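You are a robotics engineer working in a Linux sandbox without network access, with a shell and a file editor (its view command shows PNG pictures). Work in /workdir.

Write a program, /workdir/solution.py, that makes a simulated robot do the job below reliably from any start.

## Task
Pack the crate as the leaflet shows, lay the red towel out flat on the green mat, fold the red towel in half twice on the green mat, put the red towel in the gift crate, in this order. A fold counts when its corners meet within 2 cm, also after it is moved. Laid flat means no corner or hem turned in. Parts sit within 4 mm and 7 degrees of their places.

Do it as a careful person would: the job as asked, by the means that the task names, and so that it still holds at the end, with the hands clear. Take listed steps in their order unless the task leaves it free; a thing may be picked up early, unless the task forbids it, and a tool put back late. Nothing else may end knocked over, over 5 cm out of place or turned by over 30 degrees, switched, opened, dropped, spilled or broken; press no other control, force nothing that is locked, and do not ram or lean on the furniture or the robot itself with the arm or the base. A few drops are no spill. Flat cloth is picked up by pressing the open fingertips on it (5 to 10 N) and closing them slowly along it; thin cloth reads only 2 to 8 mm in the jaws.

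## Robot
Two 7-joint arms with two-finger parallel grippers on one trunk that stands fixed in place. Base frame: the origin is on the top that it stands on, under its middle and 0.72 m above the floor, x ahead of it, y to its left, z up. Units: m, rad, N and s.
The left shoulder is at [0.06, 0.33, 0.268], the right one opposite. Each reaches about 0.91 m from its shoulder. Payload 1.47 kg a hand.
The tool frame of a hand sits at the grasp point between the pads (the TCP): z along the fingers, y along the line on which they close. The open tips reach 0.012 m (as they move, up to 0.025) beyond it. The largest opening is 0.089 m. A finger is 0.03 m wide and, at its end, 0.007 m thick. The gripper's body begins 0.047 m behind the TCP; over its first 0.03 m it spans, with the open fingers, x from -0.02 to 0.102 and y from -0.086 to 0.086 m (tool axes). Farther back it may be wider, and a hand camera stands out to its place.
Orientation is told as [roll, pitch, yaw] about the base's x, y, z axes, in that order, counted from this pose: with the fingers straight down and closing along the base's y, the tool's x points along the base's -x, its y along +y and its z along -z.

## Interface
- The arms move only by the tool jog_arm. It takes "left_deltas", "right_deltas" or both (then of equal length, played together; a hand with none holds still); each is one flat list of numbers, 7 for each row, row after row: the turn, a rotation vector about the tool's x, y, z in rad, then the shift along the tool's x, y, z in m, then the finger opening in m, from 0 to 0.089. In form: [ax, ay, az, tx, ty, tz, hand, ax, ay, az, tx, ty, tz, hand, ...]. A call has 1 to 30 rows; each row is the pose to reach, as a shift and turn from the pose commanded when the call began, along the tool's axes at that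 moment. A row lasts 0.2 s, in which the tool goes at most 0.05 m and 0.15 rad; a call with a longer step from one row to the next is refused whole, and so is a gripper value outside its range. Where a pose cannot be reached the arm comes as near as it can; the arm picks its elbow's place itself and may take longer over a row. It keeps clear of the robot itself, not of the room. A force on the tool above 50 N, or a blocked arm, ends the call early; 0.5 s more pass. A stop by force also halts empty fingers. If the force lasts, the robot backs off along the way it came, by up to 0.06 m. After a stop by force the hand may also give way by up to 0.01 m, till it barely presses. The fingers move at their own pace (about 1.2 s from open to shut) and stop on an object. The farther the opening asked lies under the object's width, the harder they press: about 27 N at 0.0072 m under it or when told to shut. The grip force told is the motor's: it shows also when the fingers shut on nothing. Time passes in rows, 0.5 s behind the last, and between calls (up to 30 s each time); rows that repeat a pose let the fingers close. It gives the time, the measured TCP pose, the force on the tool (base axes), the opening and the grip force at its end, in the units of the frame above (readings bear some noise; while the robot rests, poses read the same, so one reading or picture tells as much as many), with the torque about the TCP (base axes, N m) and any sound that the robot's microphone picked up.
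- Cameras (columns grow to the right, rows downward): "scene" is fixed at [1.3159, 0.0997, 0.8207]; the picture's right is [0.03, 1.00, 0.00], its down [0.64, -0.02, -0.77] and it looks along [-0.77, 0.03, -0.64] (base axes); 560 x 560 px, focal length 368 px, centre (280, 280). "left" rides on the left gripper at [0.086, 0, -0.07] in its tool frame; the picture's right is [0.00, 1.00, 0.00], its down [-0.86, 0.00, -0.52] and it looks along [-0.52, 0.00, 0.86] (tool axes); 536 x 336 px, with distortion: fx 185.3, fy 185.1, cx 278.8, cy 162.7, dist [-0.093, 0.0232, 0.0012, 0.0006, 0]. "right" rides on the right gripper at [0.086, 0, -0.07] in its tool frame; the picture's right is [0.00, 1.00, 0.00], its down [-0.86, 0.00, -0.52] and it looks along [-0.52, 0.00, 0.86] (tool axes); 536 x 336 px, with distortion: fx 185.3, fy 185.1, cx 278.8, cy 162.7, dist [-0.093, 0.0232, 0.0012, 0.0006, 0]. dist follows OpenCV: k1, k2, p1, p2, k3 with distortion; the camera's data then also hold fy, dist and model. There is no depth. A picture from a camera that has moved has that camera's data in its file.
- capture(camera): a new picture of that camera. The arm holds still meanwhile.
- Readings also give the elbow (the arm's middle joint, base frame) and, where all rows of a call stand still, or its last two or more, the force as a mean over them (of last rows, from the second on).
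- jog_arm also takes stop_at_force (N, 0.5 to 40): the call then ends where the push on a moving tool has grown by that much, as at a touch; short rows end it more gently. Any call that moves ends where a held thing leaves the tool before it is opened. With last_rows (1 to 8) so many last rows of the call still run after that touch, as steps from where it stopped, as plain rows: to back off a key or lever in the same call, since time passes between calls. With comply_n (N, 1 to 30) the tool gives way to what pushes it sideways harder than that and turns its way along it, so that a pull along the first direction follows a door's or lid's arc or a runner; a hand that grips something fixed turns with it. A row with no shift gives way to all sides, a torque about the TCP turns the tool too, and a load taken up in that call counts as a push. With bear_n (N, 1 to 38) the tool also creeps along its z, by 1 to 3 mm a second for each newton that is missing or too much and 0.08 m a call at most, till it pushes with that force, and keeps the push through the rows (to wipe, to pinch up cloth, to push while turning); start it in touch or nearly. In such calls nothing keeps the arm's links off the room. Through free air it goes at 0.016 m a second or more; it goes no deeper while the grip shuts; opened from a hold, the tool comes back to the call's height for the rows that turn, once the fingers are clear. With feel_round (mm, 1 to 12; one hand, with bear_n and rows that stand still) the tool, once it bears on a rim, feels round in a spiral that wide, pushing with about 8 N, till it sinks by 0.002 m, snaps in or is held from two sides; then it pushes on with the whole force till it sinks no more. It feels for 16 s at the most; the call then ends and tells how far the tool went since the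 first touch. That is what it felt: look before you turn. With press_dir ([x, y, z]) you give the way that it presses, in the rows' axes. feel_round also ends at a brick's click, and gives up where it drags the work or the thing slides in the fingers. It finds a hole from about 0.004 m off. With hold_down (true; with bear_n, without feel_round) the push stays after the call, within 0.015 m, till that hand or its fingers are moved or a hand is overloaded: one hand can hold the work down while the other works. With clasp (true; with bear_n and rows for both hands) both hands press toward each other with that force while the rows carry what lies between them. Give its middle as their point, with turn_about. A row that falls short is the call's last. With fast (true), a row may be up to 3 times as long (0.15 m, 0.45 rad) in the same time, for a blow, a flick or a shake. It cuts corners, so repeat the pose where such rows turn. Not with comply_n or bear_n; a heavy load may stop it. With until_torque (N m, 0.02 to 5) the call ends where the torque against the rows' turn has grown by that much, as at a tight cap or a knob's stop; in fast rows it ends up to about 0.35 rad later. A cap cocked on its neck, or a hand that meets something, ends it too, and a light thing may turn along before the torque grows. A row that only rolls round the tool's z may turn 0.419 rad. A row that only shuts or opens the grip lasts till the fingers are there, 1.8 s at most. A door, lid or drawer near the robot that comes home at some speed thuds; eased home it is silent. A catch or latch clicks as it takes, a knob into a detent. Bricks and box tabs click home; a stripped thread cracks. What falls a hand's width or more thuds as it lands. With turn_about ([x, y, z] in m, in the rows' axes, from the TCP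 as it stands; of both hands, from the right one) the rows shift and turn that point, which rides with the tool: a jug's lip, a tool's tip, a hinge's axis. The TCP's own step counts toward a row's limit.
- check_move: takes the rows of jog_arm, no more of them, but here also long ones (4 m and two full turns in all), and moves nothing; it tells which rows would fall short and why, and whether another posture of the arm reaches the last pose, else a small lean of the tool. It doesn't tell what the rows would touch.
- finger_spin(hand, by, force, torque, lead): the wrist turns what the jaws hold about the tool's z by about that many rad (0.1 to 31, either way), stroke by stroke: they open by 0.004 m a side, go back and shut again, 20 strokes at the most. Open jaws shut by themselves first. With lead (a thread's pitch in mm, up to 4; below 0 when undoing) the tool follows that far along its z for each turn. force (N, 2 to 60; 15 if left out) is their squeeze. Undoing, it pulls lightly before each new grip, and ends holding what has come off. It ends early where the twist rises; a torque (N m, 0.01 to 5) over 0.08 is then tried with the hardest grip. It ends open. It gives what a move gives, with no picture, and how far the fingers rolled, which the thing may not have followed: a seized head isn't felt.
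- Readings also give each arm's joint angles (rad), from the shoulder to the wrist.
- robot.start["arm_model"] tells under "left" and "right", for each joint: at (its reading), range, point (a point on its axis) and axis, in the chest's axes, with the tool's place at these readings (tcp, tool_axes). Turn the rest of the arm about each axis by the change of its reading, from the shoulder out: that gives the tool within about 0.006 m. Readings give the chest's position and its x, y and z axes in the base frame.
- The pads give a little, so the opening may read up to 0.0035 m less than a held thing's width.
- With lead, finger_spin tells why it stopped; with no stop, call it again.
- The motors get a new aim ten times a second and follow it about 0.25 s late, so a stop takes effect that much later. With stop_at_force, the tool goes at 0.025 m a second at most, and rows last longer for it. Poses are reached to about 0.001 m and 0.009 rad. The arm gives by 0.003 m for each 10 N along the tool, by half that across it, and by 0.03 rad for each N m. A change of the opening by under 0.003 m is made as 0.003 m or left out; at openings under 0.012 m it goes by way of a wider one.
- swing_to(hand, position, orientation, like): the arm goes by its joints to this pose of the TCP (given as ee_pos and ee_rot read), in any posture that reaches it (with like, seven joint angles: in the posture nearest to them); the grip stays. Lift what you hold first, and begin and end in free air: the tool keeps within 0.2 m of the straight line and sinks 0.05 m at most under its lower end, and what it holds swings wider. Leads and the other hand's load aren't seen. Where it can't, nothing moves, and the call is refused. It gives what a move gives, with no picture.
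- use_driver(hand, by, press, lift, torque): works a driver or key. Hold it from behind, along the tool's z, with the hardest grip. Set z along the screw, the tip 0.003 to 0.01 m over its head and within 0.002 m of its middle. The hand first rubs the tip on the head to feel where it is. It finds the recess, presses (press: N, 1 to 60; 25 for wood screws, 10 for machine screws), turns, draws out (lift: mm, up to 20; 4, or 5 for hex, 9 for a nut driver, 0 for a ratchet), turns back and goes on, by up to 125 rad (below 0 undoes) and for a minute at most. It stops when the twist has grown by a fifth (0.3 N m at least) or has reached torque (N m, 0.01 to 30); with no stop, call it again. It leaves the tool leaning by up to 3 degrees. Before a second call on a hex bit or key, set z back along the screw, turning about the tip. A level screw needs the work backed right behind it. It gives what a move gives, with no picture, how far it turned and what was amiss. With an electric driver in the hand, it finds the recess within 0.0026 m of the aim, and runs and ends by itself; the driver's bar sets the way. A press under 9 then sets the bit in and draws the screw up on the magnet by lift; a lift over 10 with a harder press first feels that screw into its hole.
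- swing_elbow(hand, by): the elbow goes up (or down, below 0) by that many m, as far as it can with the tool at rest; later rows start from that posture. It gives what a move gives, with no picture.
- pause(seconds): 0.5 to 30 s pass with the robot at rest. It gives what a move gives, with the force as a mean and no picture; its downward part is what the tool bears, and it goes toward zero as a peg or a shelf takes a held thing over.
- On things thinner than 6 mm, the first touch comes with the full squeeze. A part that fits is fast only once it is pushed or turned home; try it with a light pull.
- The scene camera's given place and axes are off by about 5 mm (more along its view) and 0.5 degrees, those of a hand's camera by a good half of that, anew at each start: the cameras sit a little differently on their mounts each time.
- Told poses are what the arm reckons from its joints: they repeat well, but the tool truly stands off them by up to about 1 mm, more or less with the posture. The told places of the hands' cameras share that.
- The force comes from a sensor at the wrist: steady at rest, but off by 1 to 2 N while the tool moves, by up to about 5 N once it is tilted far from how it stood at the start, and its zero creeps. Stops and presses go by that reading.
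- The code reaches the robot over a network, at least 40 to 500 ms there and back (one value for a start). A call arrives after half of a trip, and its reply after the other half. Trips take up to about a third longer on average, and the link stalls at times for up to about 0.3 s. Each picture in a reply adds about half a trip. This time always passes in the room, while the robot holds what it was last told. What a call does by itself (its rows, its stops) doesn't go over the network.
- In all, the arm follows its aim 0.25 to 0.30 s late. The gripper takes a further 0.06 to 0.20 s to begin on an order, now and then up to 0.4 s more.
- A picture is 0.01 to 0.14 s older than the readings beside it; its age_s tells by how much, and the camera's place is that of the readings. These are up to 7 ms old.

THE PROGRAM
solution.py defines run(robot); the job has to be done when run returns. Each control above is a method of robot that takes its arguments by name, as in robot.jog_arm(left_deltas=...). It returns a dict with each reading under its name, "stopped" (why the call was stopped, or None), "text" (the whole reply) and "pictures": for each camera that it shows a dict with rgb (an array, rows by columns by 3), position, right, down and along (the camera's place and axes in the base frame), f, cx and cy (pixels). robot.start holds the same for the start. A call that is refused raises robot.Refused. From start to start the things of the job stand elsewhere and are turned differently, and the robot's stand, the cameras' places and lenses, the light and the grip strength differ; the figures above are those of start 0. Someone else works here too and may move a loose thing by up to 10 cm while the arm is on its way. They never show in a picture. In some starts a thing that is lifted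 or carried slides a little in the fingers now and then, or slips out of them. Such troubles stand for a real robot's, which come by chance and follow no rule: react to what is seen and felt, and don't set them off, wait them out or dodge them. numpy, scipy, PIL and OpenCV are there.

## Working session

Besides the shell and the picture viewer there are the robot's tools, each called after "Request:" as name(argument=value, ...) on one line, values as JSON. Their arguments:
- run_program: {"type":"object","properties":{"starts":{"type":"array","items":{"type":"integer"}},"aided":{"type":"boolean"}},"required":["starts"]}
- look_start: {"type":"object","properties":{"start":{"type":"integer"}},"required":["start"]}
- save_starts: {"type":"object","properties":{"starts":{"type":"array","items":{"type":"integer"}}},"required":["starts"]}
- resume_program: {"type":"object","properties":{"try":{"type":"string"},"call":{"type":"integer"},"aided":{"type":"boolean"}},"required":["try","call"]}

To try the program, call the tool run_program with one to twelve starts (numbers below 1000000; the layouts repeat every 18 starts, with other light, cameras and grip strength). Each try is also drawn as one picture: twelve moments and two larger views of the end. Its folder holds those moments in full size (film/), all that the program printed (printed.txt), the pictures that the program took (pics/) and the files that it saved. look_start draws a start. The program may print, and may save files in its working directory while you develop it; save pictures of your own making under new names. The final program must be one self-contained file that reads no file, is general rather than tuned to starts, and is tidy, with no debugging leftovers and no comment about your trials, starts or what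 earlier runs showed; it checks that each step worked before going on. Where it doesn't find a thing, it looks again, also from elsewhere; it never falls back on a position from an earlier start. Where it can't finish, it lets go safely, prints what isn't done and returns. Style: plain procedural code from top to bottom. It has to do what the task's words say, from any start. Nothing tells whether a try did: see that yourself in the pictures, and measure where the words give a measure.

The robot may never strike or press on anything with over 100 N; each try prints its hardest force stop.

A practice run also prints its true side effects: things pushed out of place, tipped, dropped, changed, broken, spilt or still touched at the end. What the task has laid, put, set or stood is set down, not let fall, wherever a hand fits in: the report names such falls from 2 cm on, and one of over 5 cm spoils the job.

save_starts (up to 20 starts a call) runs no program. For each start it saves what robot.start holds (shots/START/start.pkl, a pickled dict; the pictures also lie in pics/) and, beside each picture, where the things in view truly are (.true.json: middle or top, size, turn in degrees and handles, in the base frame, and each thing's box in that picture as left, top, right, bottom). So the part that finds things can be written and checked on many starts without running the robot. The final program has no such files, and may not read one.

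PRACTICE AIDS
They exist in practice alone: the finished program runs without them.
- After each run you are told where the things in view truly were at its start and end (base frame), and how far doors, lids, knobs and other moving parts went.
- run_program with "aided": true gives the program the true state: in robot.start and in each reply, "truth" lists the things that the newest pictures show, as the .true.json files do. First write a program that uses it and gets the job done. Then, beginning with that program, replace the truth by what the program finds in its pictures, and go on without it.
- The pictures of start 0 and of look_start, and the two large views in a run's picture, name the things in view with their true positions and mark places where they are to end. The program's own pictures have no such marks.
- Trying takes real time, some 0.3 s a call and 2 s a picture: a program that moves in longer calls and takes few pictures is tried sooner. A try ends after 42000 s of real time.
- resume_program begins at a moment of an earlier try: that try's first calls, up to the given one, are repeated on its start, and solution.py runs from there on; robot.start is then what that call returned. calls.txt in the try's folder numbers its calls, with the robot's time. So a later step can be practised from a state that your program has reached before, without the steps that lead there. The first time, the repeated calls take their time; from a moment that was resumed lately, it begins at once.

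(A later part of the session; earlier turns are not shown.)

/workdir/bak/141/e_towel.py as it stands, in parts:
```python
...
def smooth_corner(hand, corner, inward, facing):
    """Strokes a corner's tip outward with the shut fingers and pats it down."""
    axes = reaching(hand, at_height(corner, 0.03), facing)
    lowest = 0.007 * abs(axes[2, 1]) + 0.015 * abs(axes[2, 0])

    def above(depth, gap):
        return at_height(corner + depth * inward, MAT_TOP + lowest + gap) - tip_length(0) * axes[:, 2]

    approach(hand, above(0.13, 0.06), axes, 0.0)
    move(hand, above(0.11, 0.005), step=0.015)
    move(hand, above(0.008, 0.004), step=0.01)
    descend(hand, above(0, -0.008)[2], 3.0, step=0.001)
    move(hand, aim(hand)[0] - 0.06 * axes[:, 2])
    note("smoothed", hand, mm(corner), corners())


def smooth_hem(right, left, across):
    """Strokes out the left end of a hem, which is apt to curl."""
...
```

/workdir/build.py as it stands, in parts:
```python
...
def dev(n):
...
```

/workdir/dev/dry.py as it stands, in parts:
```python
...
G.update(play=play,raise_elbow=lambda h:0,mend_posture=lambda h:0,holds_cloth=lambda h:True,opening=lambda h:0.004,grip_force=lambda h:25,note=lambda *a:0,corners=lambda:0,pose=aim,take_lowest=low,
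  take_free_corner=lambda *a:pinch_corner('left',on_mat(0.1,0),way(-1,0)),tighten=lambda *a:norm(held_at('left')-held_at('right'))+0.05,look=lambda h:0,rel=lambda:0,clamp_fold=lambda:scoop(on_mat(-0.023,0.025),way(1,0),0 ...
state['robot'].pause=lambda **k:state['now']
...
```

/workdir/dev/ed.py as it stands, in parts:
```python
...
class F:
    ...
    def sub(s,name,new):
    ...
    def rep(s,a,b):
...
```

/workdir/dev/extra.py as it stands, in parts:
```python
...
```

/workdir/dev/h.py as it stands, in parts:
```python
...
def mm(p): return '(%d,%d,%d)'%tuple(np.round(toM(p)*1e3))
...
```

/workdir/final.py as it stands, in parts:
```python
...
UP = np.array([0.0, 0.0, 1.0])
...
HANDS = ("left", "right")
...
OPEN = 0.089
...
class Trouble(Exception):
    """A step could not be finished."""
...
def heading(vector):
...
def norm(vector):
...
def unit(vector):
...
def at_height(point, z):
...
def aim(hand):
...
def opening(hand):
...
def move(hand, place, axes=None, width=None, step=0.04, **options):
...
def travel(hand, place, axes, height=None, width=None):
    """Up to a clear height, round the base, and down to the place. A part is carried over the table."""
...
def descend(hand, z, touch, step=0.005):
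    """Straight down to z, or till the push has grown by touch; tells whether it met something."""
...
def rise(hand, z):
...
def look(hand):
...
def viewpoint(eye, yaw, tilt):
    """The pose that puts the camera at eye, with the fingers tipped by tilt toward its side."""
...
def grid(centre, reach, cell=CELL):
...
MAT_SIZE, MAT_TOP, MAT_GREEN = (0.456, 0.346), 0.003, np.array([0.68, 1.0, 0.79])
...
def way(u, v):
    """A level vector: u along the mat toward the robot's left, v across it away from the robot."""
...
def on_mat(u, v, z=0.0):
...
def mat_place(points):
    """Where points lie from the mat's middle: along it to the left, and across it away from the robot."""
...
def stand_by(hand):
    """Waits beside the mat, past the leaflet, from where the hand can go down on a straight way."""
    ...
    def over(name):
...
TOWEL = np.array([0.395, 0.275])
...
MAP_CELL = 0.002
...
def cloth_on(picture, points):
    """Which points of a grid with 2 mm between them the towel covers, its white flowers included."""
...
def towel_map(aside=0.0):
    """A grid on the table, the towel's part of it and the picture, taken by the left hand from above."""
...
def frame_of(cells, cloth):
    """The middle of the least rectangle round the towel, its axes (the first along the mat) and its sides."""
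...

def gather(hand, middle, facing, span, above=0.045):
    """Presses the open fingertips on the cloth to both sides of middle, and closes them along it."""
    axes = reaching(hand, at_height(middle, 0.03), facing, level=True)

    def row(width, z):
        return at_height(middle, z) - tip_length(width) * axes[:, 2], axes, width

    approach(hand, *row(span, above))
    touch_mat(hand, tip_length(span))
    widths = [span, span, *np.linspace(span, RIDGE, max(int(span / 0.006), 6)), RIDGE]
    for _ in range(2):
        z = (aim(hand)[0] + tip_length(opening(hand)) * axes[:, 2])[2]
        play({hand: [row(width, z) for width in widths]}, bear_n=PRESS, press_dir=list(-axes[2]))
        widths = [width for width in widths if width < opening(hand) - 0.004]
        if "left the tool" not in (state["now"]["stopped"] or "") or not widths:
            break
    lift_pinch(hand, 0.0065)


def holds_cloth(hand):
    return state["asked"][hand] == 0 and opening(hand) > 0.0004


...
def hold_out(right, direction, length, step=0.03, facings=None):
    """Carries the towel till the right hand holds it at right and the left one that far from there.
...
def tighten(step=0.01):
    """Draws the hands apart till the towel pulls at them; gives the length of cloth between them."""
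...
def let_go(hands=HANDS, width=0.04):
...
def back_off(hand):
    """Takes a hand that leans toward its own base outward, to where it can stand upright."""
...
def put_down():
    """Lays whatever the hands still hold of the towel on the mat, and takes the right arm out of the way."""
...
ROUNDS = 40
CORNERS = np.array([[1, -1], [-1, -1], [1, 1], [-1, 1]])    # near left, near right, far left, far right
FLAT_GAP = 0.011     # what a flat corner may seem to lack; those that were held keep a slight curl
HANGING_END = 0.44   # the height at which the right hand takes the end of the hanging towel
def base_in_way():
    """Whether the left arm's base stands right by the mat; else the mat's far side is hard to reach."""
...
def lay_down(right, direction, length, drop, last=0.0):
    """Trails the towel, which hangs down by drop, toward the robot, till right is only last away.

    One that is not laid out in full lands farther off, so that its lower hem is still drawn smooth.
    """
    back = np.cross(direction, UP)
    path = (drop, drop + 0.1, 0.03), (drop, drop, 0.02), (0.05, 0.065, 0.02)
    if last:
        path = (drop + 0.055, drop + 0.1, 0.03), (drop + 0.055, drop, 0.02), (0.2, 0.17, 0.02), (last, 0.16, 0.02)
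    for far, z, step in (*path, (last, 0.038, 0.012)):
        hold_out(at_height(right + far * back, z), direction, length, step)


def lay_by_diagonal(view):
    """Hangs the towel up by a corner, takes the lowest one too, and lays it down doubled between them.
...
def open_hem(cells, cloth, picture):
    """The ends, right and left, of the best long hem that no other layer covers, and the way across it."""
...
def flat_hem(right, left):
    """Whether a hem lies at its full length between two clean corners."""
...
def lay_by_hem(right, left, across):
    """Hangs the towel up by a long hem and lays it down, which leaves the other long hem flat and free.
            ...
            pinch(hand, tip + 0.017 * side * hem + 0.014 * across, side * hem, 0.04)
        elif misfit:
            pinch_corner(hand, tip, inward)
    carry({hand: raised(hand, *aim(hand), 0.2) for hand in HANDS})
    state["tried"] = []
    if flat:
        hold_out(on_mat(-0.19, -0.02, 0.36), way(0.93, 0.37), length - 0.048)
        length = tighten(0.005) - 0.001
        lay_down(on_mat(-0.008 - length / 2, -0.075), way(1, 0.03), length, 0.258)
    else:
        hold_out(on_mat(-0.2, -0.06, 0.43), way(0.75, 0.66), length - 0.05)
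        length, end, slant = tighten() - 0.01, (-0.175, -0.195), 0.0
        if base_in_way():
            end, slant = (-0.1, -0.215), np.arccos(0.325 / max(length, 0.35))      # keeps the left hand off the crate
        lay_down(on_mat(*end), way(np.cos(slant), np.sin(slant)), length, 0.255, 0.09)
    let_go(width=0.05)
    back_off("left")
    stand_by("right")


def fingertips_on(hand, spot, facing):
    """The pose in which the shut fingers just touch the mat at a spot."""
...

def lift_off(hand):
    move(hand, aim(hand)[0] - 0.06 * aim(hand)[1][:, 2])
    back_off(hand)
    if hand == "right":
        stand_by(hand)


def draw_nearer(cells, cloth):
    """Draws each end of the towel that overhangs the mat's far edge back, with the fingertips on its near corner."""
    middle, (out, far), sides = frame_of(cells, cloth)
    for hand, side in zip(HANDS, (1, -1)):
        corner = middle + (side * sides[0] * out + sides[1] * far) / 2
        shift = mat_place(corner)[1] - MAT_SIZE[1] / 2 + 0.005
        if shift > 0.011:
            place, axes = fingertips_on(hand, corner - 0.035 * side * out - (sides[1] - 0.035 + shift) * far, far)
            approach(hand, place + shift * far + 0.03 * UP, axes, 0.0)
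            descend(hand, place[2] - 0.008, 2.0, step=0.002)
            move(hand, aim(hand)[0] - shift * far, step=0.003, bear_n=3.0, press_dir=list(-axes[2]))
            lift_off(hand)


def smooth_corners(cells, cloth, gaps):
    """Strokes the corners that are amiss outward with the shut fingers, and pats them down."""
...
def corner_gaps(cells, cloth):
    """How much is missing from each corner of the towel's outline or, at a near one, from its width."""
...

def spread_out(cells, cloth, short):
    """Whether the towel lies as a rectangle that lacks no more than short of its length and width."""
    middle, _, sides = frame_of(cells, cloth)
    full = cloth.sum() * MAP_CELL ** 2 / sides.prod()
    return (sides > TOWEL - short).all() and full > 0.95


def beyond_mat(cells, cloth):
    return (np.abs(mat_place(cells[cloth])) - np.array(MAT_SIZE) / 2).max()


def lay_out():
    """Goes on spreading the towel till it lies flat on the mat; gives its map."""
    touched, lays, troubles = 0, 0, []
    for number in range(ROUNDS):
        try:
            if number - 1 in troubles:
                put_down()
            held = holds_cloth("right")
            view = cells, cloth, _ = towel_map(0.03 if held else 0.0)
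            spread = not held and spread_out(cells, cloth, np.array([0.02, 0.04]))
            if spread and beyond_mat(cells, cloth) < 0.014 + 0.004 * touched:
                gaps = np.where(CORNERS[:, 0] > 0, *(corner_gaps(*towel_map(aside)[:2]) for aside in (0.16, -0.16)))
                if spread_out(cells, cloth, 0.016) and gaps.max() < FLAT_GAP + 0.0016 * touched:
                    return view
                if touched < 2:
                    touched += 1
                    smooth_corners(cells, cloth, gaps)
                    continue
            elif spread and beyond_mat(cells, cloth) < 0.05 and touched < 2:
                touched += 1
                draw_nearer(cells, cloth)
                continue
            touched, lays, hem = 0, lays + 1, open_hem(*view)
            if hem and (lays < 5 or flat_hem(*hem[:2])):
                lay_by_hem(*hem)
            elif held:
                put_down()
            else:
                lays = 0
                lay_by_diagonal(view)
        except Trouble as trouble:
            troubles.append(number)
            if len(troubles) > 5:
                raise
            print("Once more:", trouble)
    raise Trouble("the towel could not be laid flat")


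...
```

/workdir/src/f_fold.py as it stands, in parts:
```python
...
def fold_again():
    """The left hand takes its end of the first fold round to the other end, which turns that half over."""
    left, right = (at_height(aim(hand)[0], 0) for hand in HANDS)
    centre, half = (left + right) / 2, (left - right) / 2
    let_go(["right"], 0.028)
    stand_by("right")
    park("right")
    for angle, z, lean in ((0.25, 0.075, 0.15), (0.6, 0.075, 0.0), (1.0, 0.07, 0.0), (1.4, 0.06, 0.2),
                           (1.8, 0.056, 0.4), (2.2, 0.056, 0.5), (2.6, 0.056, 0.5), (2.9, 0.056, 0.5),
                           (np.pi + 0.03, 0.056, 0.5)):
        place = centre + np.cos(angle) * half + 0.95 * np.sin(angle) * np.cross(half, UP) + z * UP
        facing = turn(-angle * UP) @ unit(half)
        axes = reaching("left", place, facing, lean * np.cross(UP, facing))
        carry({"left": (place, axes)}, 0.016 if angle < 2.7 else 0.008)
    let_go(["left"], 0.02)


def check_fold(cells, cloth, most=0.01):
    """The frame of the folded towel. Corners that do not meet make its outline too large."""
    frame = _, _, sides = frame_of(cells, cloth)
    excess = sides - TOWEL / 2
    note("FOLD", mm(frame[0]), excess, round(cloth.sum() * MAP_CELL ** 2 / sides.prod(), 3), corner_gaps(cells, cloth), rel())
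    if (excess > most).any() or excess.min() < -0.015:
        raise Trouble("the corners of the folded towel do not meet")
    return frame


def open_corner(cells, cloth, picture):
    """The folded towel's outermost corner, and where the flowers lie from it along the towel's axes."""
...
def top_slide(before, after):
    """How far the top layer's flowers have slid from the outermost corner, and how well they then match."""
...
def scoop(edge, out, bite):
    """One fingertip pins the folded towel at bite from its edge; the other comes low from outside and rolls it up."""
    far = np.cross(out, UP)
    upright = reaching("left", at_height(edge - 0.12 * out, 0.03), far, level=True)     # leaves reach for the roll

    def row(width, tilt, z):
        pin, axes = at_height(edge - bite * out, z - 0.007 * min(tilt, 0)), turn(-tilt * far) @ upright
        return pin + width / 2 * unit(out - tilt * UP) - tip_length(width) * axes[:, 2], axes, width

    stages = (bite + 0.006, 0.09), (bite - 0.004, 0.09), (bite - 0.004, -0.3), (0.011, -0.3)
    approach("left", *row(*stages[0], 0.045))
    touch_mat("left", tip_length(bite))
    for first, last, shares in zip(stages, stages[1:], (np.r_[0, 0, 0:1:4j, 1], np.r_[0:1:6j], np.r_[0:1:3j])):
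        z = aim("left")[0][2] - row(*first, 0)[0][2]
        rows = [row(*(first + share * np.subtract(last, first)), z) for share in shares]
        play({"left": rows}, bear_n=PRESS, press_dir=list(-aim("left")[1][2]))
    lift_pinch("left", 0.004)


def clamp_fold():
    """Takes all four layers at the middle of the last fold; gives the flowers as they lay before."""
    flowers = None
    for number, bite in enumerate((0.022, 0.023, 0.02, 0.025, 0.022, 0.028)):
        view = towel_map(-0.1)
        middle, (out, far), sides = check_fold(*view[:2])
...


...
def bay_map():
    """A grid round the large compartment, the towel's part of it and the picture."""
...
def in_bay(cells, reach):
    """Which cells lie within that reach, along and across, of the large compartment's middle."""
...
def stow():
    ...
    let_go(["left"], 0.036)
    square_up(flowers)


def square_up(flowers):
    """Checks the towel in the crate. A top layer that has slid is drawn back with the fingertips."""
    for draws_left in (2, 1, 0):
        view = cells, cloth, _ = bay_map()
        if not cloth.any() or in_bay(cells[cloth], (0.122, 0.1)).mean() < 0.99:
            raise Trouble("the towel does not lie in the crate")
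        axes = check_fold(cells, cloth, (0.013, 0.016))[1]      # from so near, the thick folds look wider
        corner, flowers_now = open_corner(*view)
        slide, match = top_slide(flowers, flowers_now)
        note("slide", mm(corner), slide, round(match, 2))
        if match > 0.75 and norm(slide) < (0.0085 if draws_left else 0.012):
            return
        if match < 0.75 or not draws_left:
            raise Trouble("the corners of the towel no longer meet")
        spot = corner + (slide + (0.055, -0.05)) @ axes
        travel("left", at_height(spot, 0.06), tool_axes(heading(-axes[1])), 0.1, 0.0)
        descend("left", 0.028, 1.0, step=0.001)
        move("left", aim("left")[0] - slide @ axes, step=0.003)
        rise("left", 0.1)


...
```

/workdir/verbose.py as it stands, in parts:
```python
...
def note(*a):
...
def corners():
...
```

View /workdir/viz/a.png

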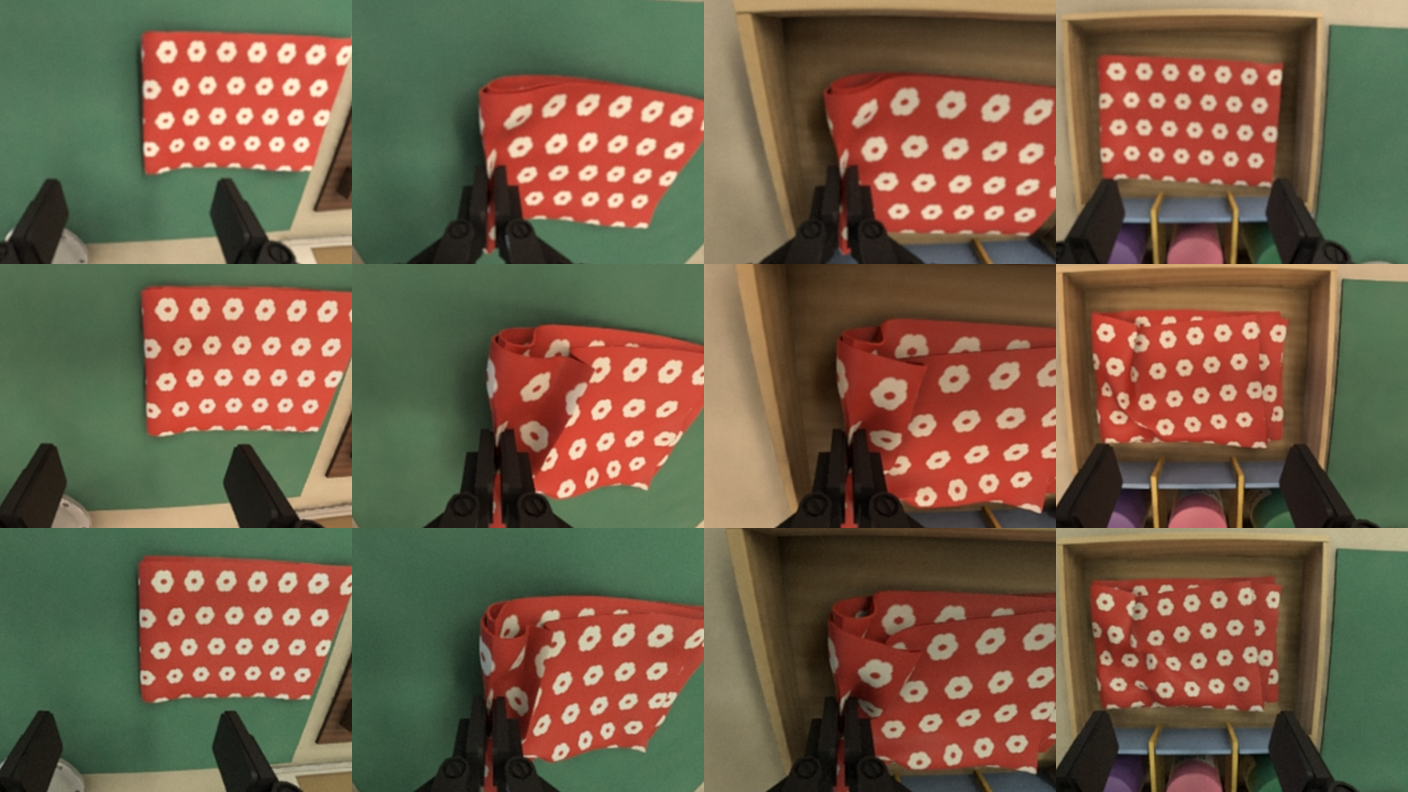

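```bash
cd /workdir && for s in 1053 1054 1105; do echo == $s; grep -h -B3 '^# TROUBLE' <(grep '^# \(hem\|gathered\|TROUBLE\|drawn\)' runs/148_start$s/log.txt) | cut -c3-130; done; grep -h '^# \(drawn\|spread\)' runs/148_start10{48,53}/log.txt | cut -c1-130; grep -c leant runs/148*/log.txt | tr '\n' ' '; cd dev; python t6.py 148_start1105 148_start1053
```

```text
== 1053
gathered left (125,148,42) 0.0035 27.7
gathered right (-69,-135,41) 0.0 22.1
gathered right (-66,-130,37) 0.0011 28.1
TROUBLE the right hand did not get hold of the towel ('(76,108,1) (-163,-112,1) (-91,-34,1) (154,115,50)', 0.33, 0.074)
== 1054
gathered left (162,18,41) 0.0115 27.3
hem (-178,41,2) (178,128,2) False
gathered left (164,117,40) 0.0019 24.4
TROUBLE the right hand cannot reach the towel ('(-177,42,5) (166,118,27) (-91,128,1) (-130,-229,6)', 0.58, 0.037)
== 1105
TROUBLE the greeting board could not be stood up

gathered left (141,-28,39) 0.0036 20.9
gathered right (-172,6,38) 0.0 17.4
gathered right (-164,6,42) 0.0 17.3
TROUBLE the right hand did not get hold of the towel ('(128,-44,20) (-153,0,6) (-175,-87,9) (152,-96,50)', 0.51, 0.053)

gathered left (155,-38,41) 0.0036 21.0
gathered right (-164,-29,40) 0.0 17.2
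gathered right (-158,-29,37) 0.0 17.2
TROUBLE the right hand did not get hold of the towel ('(155,-44,12) (-125,-23,1) (-168,-62,4) (166,-75,47)', 0.34, 0.05)
# spread (-5,8,0) [0.3902 0.2119] 0.997 [0.0634 0.0623 0.0117 0.0041] 0.016060378379947615
# spread (-4,-12,0) [0.3905 0.2013] 0.993 [0.0696 0.0865 0.0026 0.0038] 0.02380745838909823
# spread (19,-19,0) [0.3944 0.2014] 0.981 [0.0884 0.0782 0.0035 0.003 ] 0.008141919865426395
# spread (-13,39,0) [0.3909 0.2725] 0.996 [0.0163 0.0021 0.0121 0.0044] 0.007590154794849174
# spread (-13,39,0) [0.3909 0.2725] 0.996 [0.0163 0.0021 0.0121 0.0044] 0.007590154794849174
# spread (-14,45,0) [0.3907 0.2692] 0.999 [0.0128 0.0034 0.0094 0.0034] 0.01885568734118448
# drawn left 0.03088715270104111 ('(176,192,2) (-219,161,1) (-198,-110,12) (197,-85,1)', 1.0, 0.016)
# spread (-11,40,0) [0.3934 0.2722] 1.0 [0.0055 0.0024 0.0024 0.0043] 0.015997155853906736
# spread (-11,40,0) [0.3934 0.2722] 1.0 [0.0055 0.0024 0.0024 0.0043] 0.015997155853906736
# spread (18,-3,0) [0.4171 0.0962] 0.913 [0.2114 0.2181 0.0274 0.0043] -0.013670862223039898
# spread (22,9,0) [0.4086 0.1002] 0.92 [0.2038 0.2183 0.0312 0.0128] -0.012266106999581139
# spread (-5,-32,0) [0.3873 0.1836] 0.95 [0.0859 0.1368 0.0072 0.008 ] 0.01674230817921246
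# spread (-14,41,0) [0.3933 0.2739] 1.001 [0.0115 0.0043 0.0048 0.0078] 0.01753369668733934
# drawn left 0.02515892094386182 ('(-201,-111,7) (177,-94,10) (190,167,3) (-206,164,1)', 0.99, 0.016)
# spread (-10,33,0) [0.3944 0.2668] 0.998 [0.0122 0.004  0.0033 0.0054] -0.005080198993483803
# spread (-10,33,0) [0.3944 0.2668] 0.998 [0.0122 0.004  0.0033 0.0054] -0.005080198993483803
runs/148_start1044/log.txt:0 runs/148_start1046/log.txt:0 runs/148_start1047/log.txt:0 runs/148_start1048/log.txt:0 runs/148_start1049/log.txt:0 runs/148_start1050/log.txt:0 runs/148_start1052/log.txt:0 runs/148_start1053/log.txt:0 runs/148_start1054/log.txt:0 runs/148_start1056/log.txt:0 runs/148_start1087/log.txt:0 runs/148_start1105/log.txt:0 
```

View /workdir/viz/a.png

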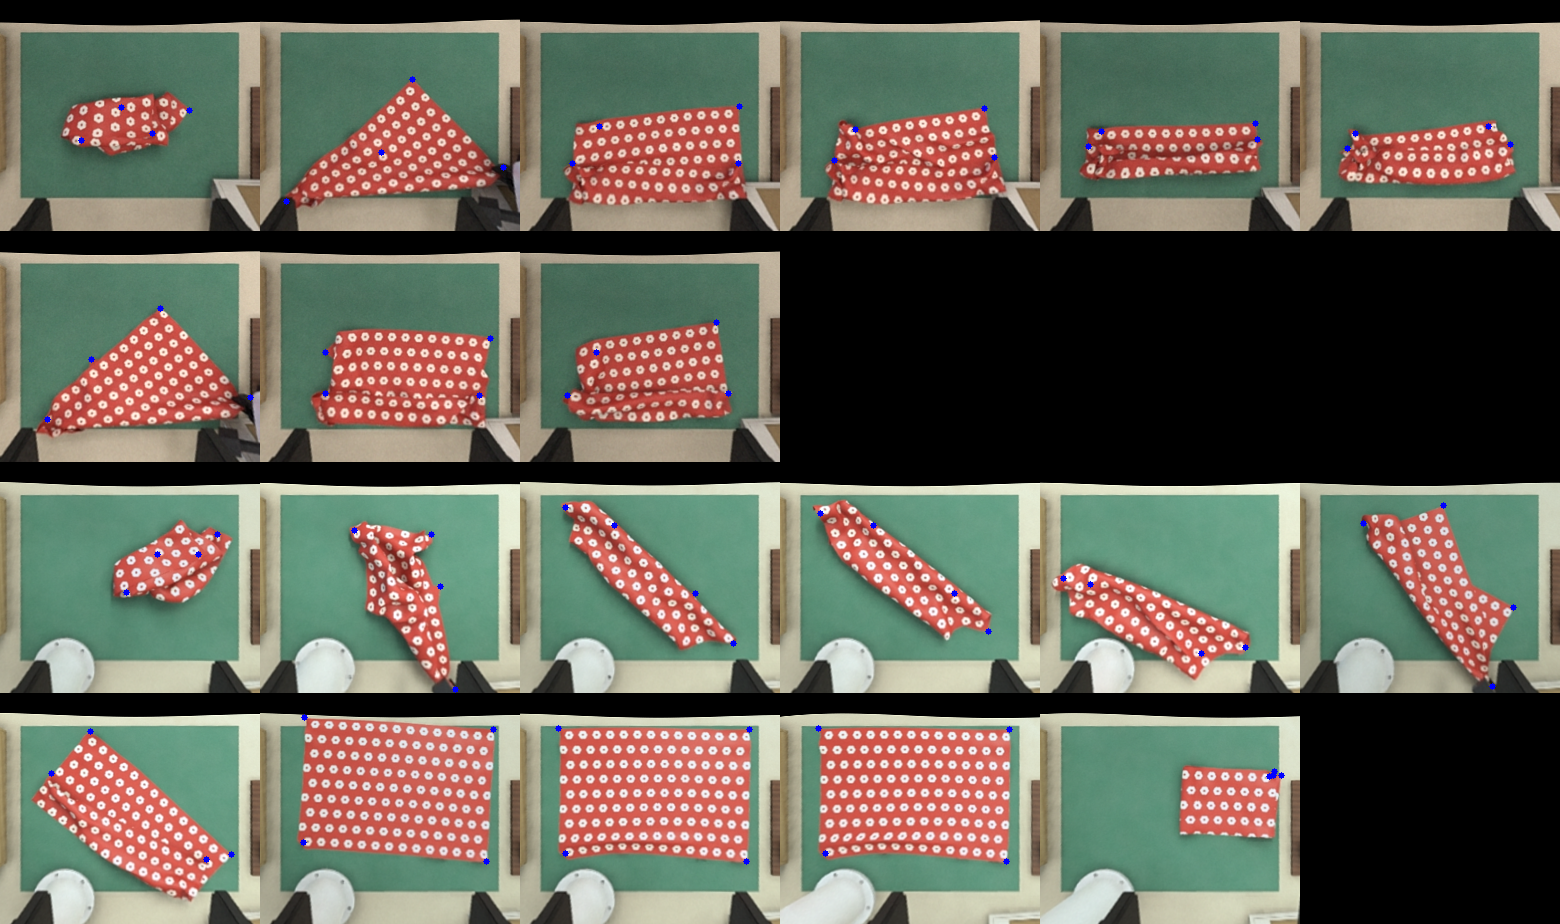

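```bash
cd /workdir && python - <<'E'
import sys,re
sys.path.insert(0,'dev')
from ed import F
old=open('bak/141/e_towel.py').read()
g=old[old.index('def gather('):old.index('def holds_cloth')].rstrip()+'\n'
g=g.replace('''and closes them along it."""''','''and closes them along it.

    With toward, the finger on that side stays where it is.
    """''')
def drop(f,name):
    s=open('src/'+f).read(); a=s.index('def '+name+'('); b=s.index('\n\n\n',a)+3
    open('src/'+f,'w').write(s[:a]+s[b:])
drop('e_towel.py','lift_pinch'); drop('e_towel.py','draw_nearer'); drop('e_towel.py','lift_off'); drop('e_towel.py','beyond_mat'); drop('f_fold.py','scoop')
with F('e_towel.py') as f:
    f.sub('gather',g)
    f.rep('''        lift_off(hand)
''','''        move(hand, aim(hand)[0] - 0.06 * axes[:, 2])
        back_off(hand)
        if hand == "right":
            stand_by(hand)
''')
    f.rep('''        length, end, slant = tighten() - 0.01, (-0.175, -0.195), 0.0
        if base_in_way():
            end, slant = (-0.1, -0.215), np.arccos(0.325 / max(length, 0.35))      # keeps the left hand off the crate
        lay_down(on_mat(*end), way(np.cos(slant), np.sin(slant)), length, 0.255, 0.09)
''','''        end, slant = ((-0.1, -0.215), 0.4) if base_in_way() else ((-0.175, -0.195), 0.0)
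        lay_down(on_mat(*end), unit(way(1, slant)), tighten() - 0.01, 0.255, 0.09)
''')
    f.rep('''    for far, z, step in (*path, (last, 0.038, 0.012)):
        hold_out(at_height(right + far * back, z), direction, length, step)
''','''    for far, z, step in path:
        hold_out(at_height(right + far * back, z), direction, length, step)
    room = (0.198 - mat_place(right + last * back)[0]) / (direction @ way(1, 0))     # short of the crate
    hold_out(at_height(right + last * back, 0.038), direction, min(length, room), 0.012)
''')
    f.rep('on_mat(-0.008 - length / 2, -0.075), way(1, 0.03)','on_mat(-0.008 - length / 2, -0.077), way(1, 0.012)')
    f.sub('spread_out','''def spread_out(cells, cloth, short):
    """Whether the towel lies on the mat as a rectangle that lacks no more than short of its length and width."""
    middle, _, sides = frame_of(cells, cloth)
    full = cloth.sum() * MAP_CELL ** 2 / sides.prod()
    beyond = (np.abs(mat_place(cells[cloth])) - np.array(MAT_SIZE) / 2).max()
    if full > 0.9: note("spread", mm(middle), sides, round(full, 3), corner_gaps(cells, cloth), round(beyond, 4))
    return (sides > TOWEL - short).all() and full > 0.95 and beyond < 0.018
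''')
    f.sub('lay_out','''def lay_out():
    """Goes on spreading the towel till it lies flat on the mat; gives its map."""
    smoothed, lays, troubles = 0, 0, []
    for number in range(ROUNDS):
        try:
            if number - 1 in troubles:
                put_down()
            held = holds_cloth("right")
            view = cells, cloth, _ = towel_map(0.03 if held else 0.0)
            if not held and spread_out(cells, cloth, np.array([0.02, 0.04])):
                gaps = np.where(CORNERS[:, 0] > 0, *(corner_gaps(*towel_map(aside)[:2]) for aside in (0.16, -0.16)))
                note("gaps", gaps)
                if spread_out(cells, cloth, 0.016) and gaps.max() < FLAT_GAP + 0.0016 * smoothed:
                    return view
                if smoothed < 2:
                    smoothed += 1
                    smooth_corners(cells, cloth, gaps)
                    continue
            smoothed, lays, hem = 0, lays + 1, open_hem(*view)
            if hem and (lays < 5 or flat_hem(*hem[:2])):
                lay_by_hem(*hem)
            elif held:
                put_down()
            else:
                lays = 0
                lay_by_diagonal(view)
        except Trouble as trouble:
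            note("TROUBLE", trouble, corners())
            troubles.append(number)
            if len(troubles) > 5:
                raise
            print("Once more:", trouble)
    raise Trouble("the towel could not be laid flat")
''')
    f.rep('FLAT_GAP = 0.011 ','FLAT_GAP = 0.0105')
with F('f_fold.py') as f:
    f.rep('''    """The left hand takes its end of the first fold round to the other end, which turns that half over."""
    left, right = (at_height(aim(hand)[0], 0) for hand in HANDS)
''','''    """The left hand takes its end of the first fold round to the other end, which turns that half over.

    It goes a little farther, which lifts the new fold off the mat, so that a finger can get at it.
    """
    left, right = (at_height(aim(hand)[0], 0) for hand in HANDS)
    right = right + 0.004 * unit(right - left)
''')
    f.sub('clamp_fold','''def draw_top(spot, facing, shift):
    """Draws the folded towel's top layer along by shift, with the shut fingers set lightly on a spot."""
    place, axes = fingertips_on("left", spot, facing)
    travel("left", place + 0.032 * UP, axes, 0.1, 0.0)
    descend("left", place[2], 1.0, step=0.001)
    move("left", aim("left")[0] + shift, step=0.003)
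    rise("left", 0.1)


def clamp_fold():
    """Takes all four layers at the middle of the last fold: one finger pins them, the other turns the fold up.

    A fold that lies too flat for that is lifted by drawing at the top layer. Gives the flowers as they lay before.
    """
    flowers = None
    for number, bite in enumerate((0.02, 0.02, 0.018, 0.021, 0.017, 0.034)):
        view = towel_map(-0.1)
        middle, (out, far), sides = check_fold(*view[:2], (0.013, 0.01))
        flowers = open_corner(*view)[1] if flowers is None else flowers
        edge = middle + sides[0] / 2 * out
        travel("left", *viewpoint(at_height(edge, 0.2) + 0.05 * far, heading(-far), 0.1), 0.1, OPEN)
        cells = grid(edge, 0.1, MAP_CELL) + (MAT_TOP + 0.006) * UP
        band = (np.abs((cells - edge) @ np.c_[out, far]) < (0.016, 0.025)).all(-1)
        edge = edge + (cloth_on(look("left"), cells)[band].mean() - 0.5) * 0.032 * out
        note("edge", mm(edge), bite)
        gather("left", edge + (0.004 - bite / 2) * out, far, bite + 0.008, toward=-out)
        caught = opening("left")
        if 0.0035 < caught < 0.0065 or (number > 2 and caught > 0.0028):
            return flowers
        let_go(["left"], 0.03)
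        if caught < 0.003 and number < 3:
            draw_top(middle + 0.015 * far, far, -0.006 * out)
    raise Trouble("the folded towel was not caught by all its layers")
''')
    f.rep('def check_fold(cells, cloth, most=0.01):','def check_fold(cells, cloth, most):')
    f.sub('square_up','''def square_up(flowers):
    """Checks the towel in the crate. A top layer that has slid, or shows a pleat, is drawn back."""
    for draws in range(4):
        view = cells, cloth, _ = bay_map()
        if not cloth.any() or in_bay(cells[cloth], (0.122, 0.1)).mean() < 0.99:
            raise Trouble("the towel does not lie in the crate")
        axes = check_fold(cells, cloth, (0.014, 0.016))[1]      # from so near, the thick folds look wider
        corner, flowers_now = open_corner(*view)
        slide, match = top_slide(flowers, flowers_now)
        note("slide", mm(corner), slide, round(match, 2))
        if match < (0.75 if draws else 0.87):
            slide = np.array([max(slide[0], 0.014), slide[1]])
        elif norm(slide) < 0.0115 + 0.001 * draws:
            return
        if draws < 3:
            draw_top(corner + (slide + (0.055, -0.05)) @ axes, axes[1], -slide @ axes)
    raise Trouble("the corners of the towel no longer meet")
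''')
E
python build.py && python dev/lint.py final.py | grep -v shadows; grep -h '^# slide' runs/14[01]*/log.txt | tr '\n' ' '; grep '^# \(TROUBLE\|located\|plan\|short by\|stood\|greeting\)' runs/148_start1105/log.txt | sed -n '14,34p' | cut -c3-150;  grep '^# \(TROUBLE\|located\|plan\|short by\)' runs/148_start1087/log.txt | head -12 | cut -c3-150
```

```text
2244 lines
DUPLICATES set()
undefined set()
unused {'_', 'run'}
long []
# slide (296,130,8) [ 0.    -0.004] 0.94 # slide (292,129,8) [0.006 0.   ] 0.95 # slide (291,123,8) [ 0.    -0.002] 0.94 # slide (295,123,8) [0.002 0.002] 0.92 # slide (290,124,8) [0.004 0.   ] 0.94 # slide (297,115,8) [0.002 0.012] 0.75 # slide (296,108,8) [0.024 0.006] 0.88 # slide (280,100,8) [0.02  0.004] 0.93 # slide (294,115,8) [0.006 0.012] 0.73 # slide (293,123,8) [ 0.    -0.002] 0.94 # slide (297,133,8) [0. 0.] 0.97 greeting board [ 0.6902 -0.2553  1.5712] 0.95
stood [([0.543, -0.021, 0.005], 0.0, 90, 0.003)]
located [ 0.5436 -0.0211  0.0045] [ 0.0188 -0.9996 -0.0203] [([0.543, -0.021, 0.005], 0.0, 90, 0.003)]
plan 1 [('(-100,-123,19)', np.float64(0.1)), ('(-50,0,144)', np.float64(0.33)), ('(-109,0,179)', np.float64(0.17))]
short by 0.004001358425199074 [([0.543, -0.021, 0.005], 0.0, 90, 0.003)]
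stood [([0.541, -0.019, 0.005], 180.0, 90, 0.003)]
located [ 0.5429 -0.0197  0.0047] [0.005  0.9996 0.0274] [([0.541, -0.019, 0.005], 180.0, 90, 0.003)]
plan 1 [('(-99,-124,20)', np.float64(0.1)), ('(-50,0,144)', np.float64(0.33)), ('(-109,0,179)', np.float64(0.17))]
short by 0.003429944586139462 [([0.541, -0.019, 0.005], 180.0, 90, 0.003)]
stood [([0.541, -0.02, 0.005], 0.0, 90, 0.003)]
located [ 0.5426 -0.0208  0.0047] [-0.0148  0.9997 -0.0192] [([0.541, -0.02, 0.005], 0.0, 90, 0.003)]
plan 1 [('(-100,-124,19)', np.float64(0.1)), ('(-50,0,144)', np.float64(0.33)), ('(-109,0,179)', np.float64(0.17))]
short by 0.004109098412647501 [([0.541, -0.02, 0.005], 0.0, 90, 0.003)]
stood [([0.541, -0.066, 0.046], 180.0, 1, 0.003)]
TROUBLE the greeting board could not be stood up
located [ 0.5417 -0.067   0.0447] [-0.0047  0.0194 -0.9998] [([0.541, -0.066, 0.046], 180.0, 1, 0.003)]
greeting board [ 0.5413 -0.0671  3.1496] 0.73
TROUBLE the right hand did not get hold of the towel ('(128,-44,20) (-153,0,6) (-175,-87,9) (152,-96,50)', 0.51, 0.053)
TROUBLE the right hand did not get hold of the towel ('(155,-44,12) (-125,-23,1) (-168,-62,4) (166,-75,47)', 0.34, 0.05)
TROUBLE stopped in row 5 (right hand): the held thing left the tool; the commanded pose is now the measured one
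located [ 0.6581 -0.3203  0.0183] [-0.0025  0.9161  0.4011] [([0.658, -0.32, 0.018], 178.0, 115, 0.006)]
plan 1 [('(-366,-90,32)', np.float64(0.0)), ('(-93,-85,163)', np.float64(0.0)), ('(-64,0,166)', np.float64(0.23))]
short by 0.026684661353246958 [([0.658, -0.32, 0.018], 178.0, 115, 0.006)]
TROUBLE the fingers met something at the long divider
located [ 0.658  -0.3191  0.0188] [ 0.0045  0.9165 -0.4   ] [([0.658, -0.319, 0.018], 179.0, 114, 0.006)]
plan 1 [('(-366,-55,33)', np.float64(0.01)), ('(-93,-50,163)', np.float64(0.02)), ('(-64,0,166)', np.float64(0.23))]
short by 0.02591589126129845 [([0.658, -0.319, 0.018], 179.0, 114, 0.006)]
TROUBLE the fingers met something at the long divider
located [ 0.6581 -0.3187  0.0187] [ 0.0052  0.9174 -0.398 ] [([0.658, -0.318, 0.018], 179.0, 114, 0.006)]
plan 1 [('(-366,-27,33)', np.float64(0.05)), ('(-93,-22,163)', np.float64(0.07)), ('(-64,25,166)', np.float64(0.5))]
short by 0.01499772641275903 [([0.658, -0.318, 0.018], 179.0, 114, 0.006)]
```

```bash
cd /workdir && (cd dev; sed -i "/^T('draw'/d; s/scoop(on_mat(-0.023,0.025),way(1,0),0.022)/(gather('left',on_mat(-0.03,0.02),way(0,1),0.028),draw_top(on_mat(-0.12,0.035),way(0,1),way(-0.006,0)))/" dry.py; python dry.py 141_start1034 | grep -v "fold_once" | tail -12| cut -c1-150; python dry.py 141_start1069 | tail -11 | cut -c1-150 | tr '\n' ' '); echo 'def pack_crate(pictures): pass' > dev/extra.py; mkdir -p bak/149 && cp src/*.py bak/149/; python verbose.py 33 dev/extra.py
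```

```text
0.2876963354445724 (386,16,129) (386,16,129)
diag
hem1
smooth
  ['T', '<lambda>', 'smooth_corners', 'approach', 'travel'] right (-162,21,85) reach 0.599..0.702 turn 0.24 lean 0.00
  ['T', '<lambda>', 'smooth_corners', 'move'] right (-168,2,30) reach 0.679..0.696 turn 0.24 lean 0.00
once
again
stow
dragL
dragR
put
flat smooth once again stow   ['T', 'stow', '<lambda>', 'gather', 'approach', 'travel'] left (-30,20,67) reach 0.555..0.697 turn 0.46 lean 0.00   ['T', 'stow', '<lambda>', 'gather', 'touch_mat', 'descend', 'move'] left (-30,20,37) reach 0.695..0.696 turn 0.46 lean 0.00   ['T', 'stow', '<lambda>', 'gather', 'touch_mat', 'descend', 'move'] left (-30,20,14) reach 0.695..0.695 turn 0.46 lean 0.00 dragL dragR put 
```

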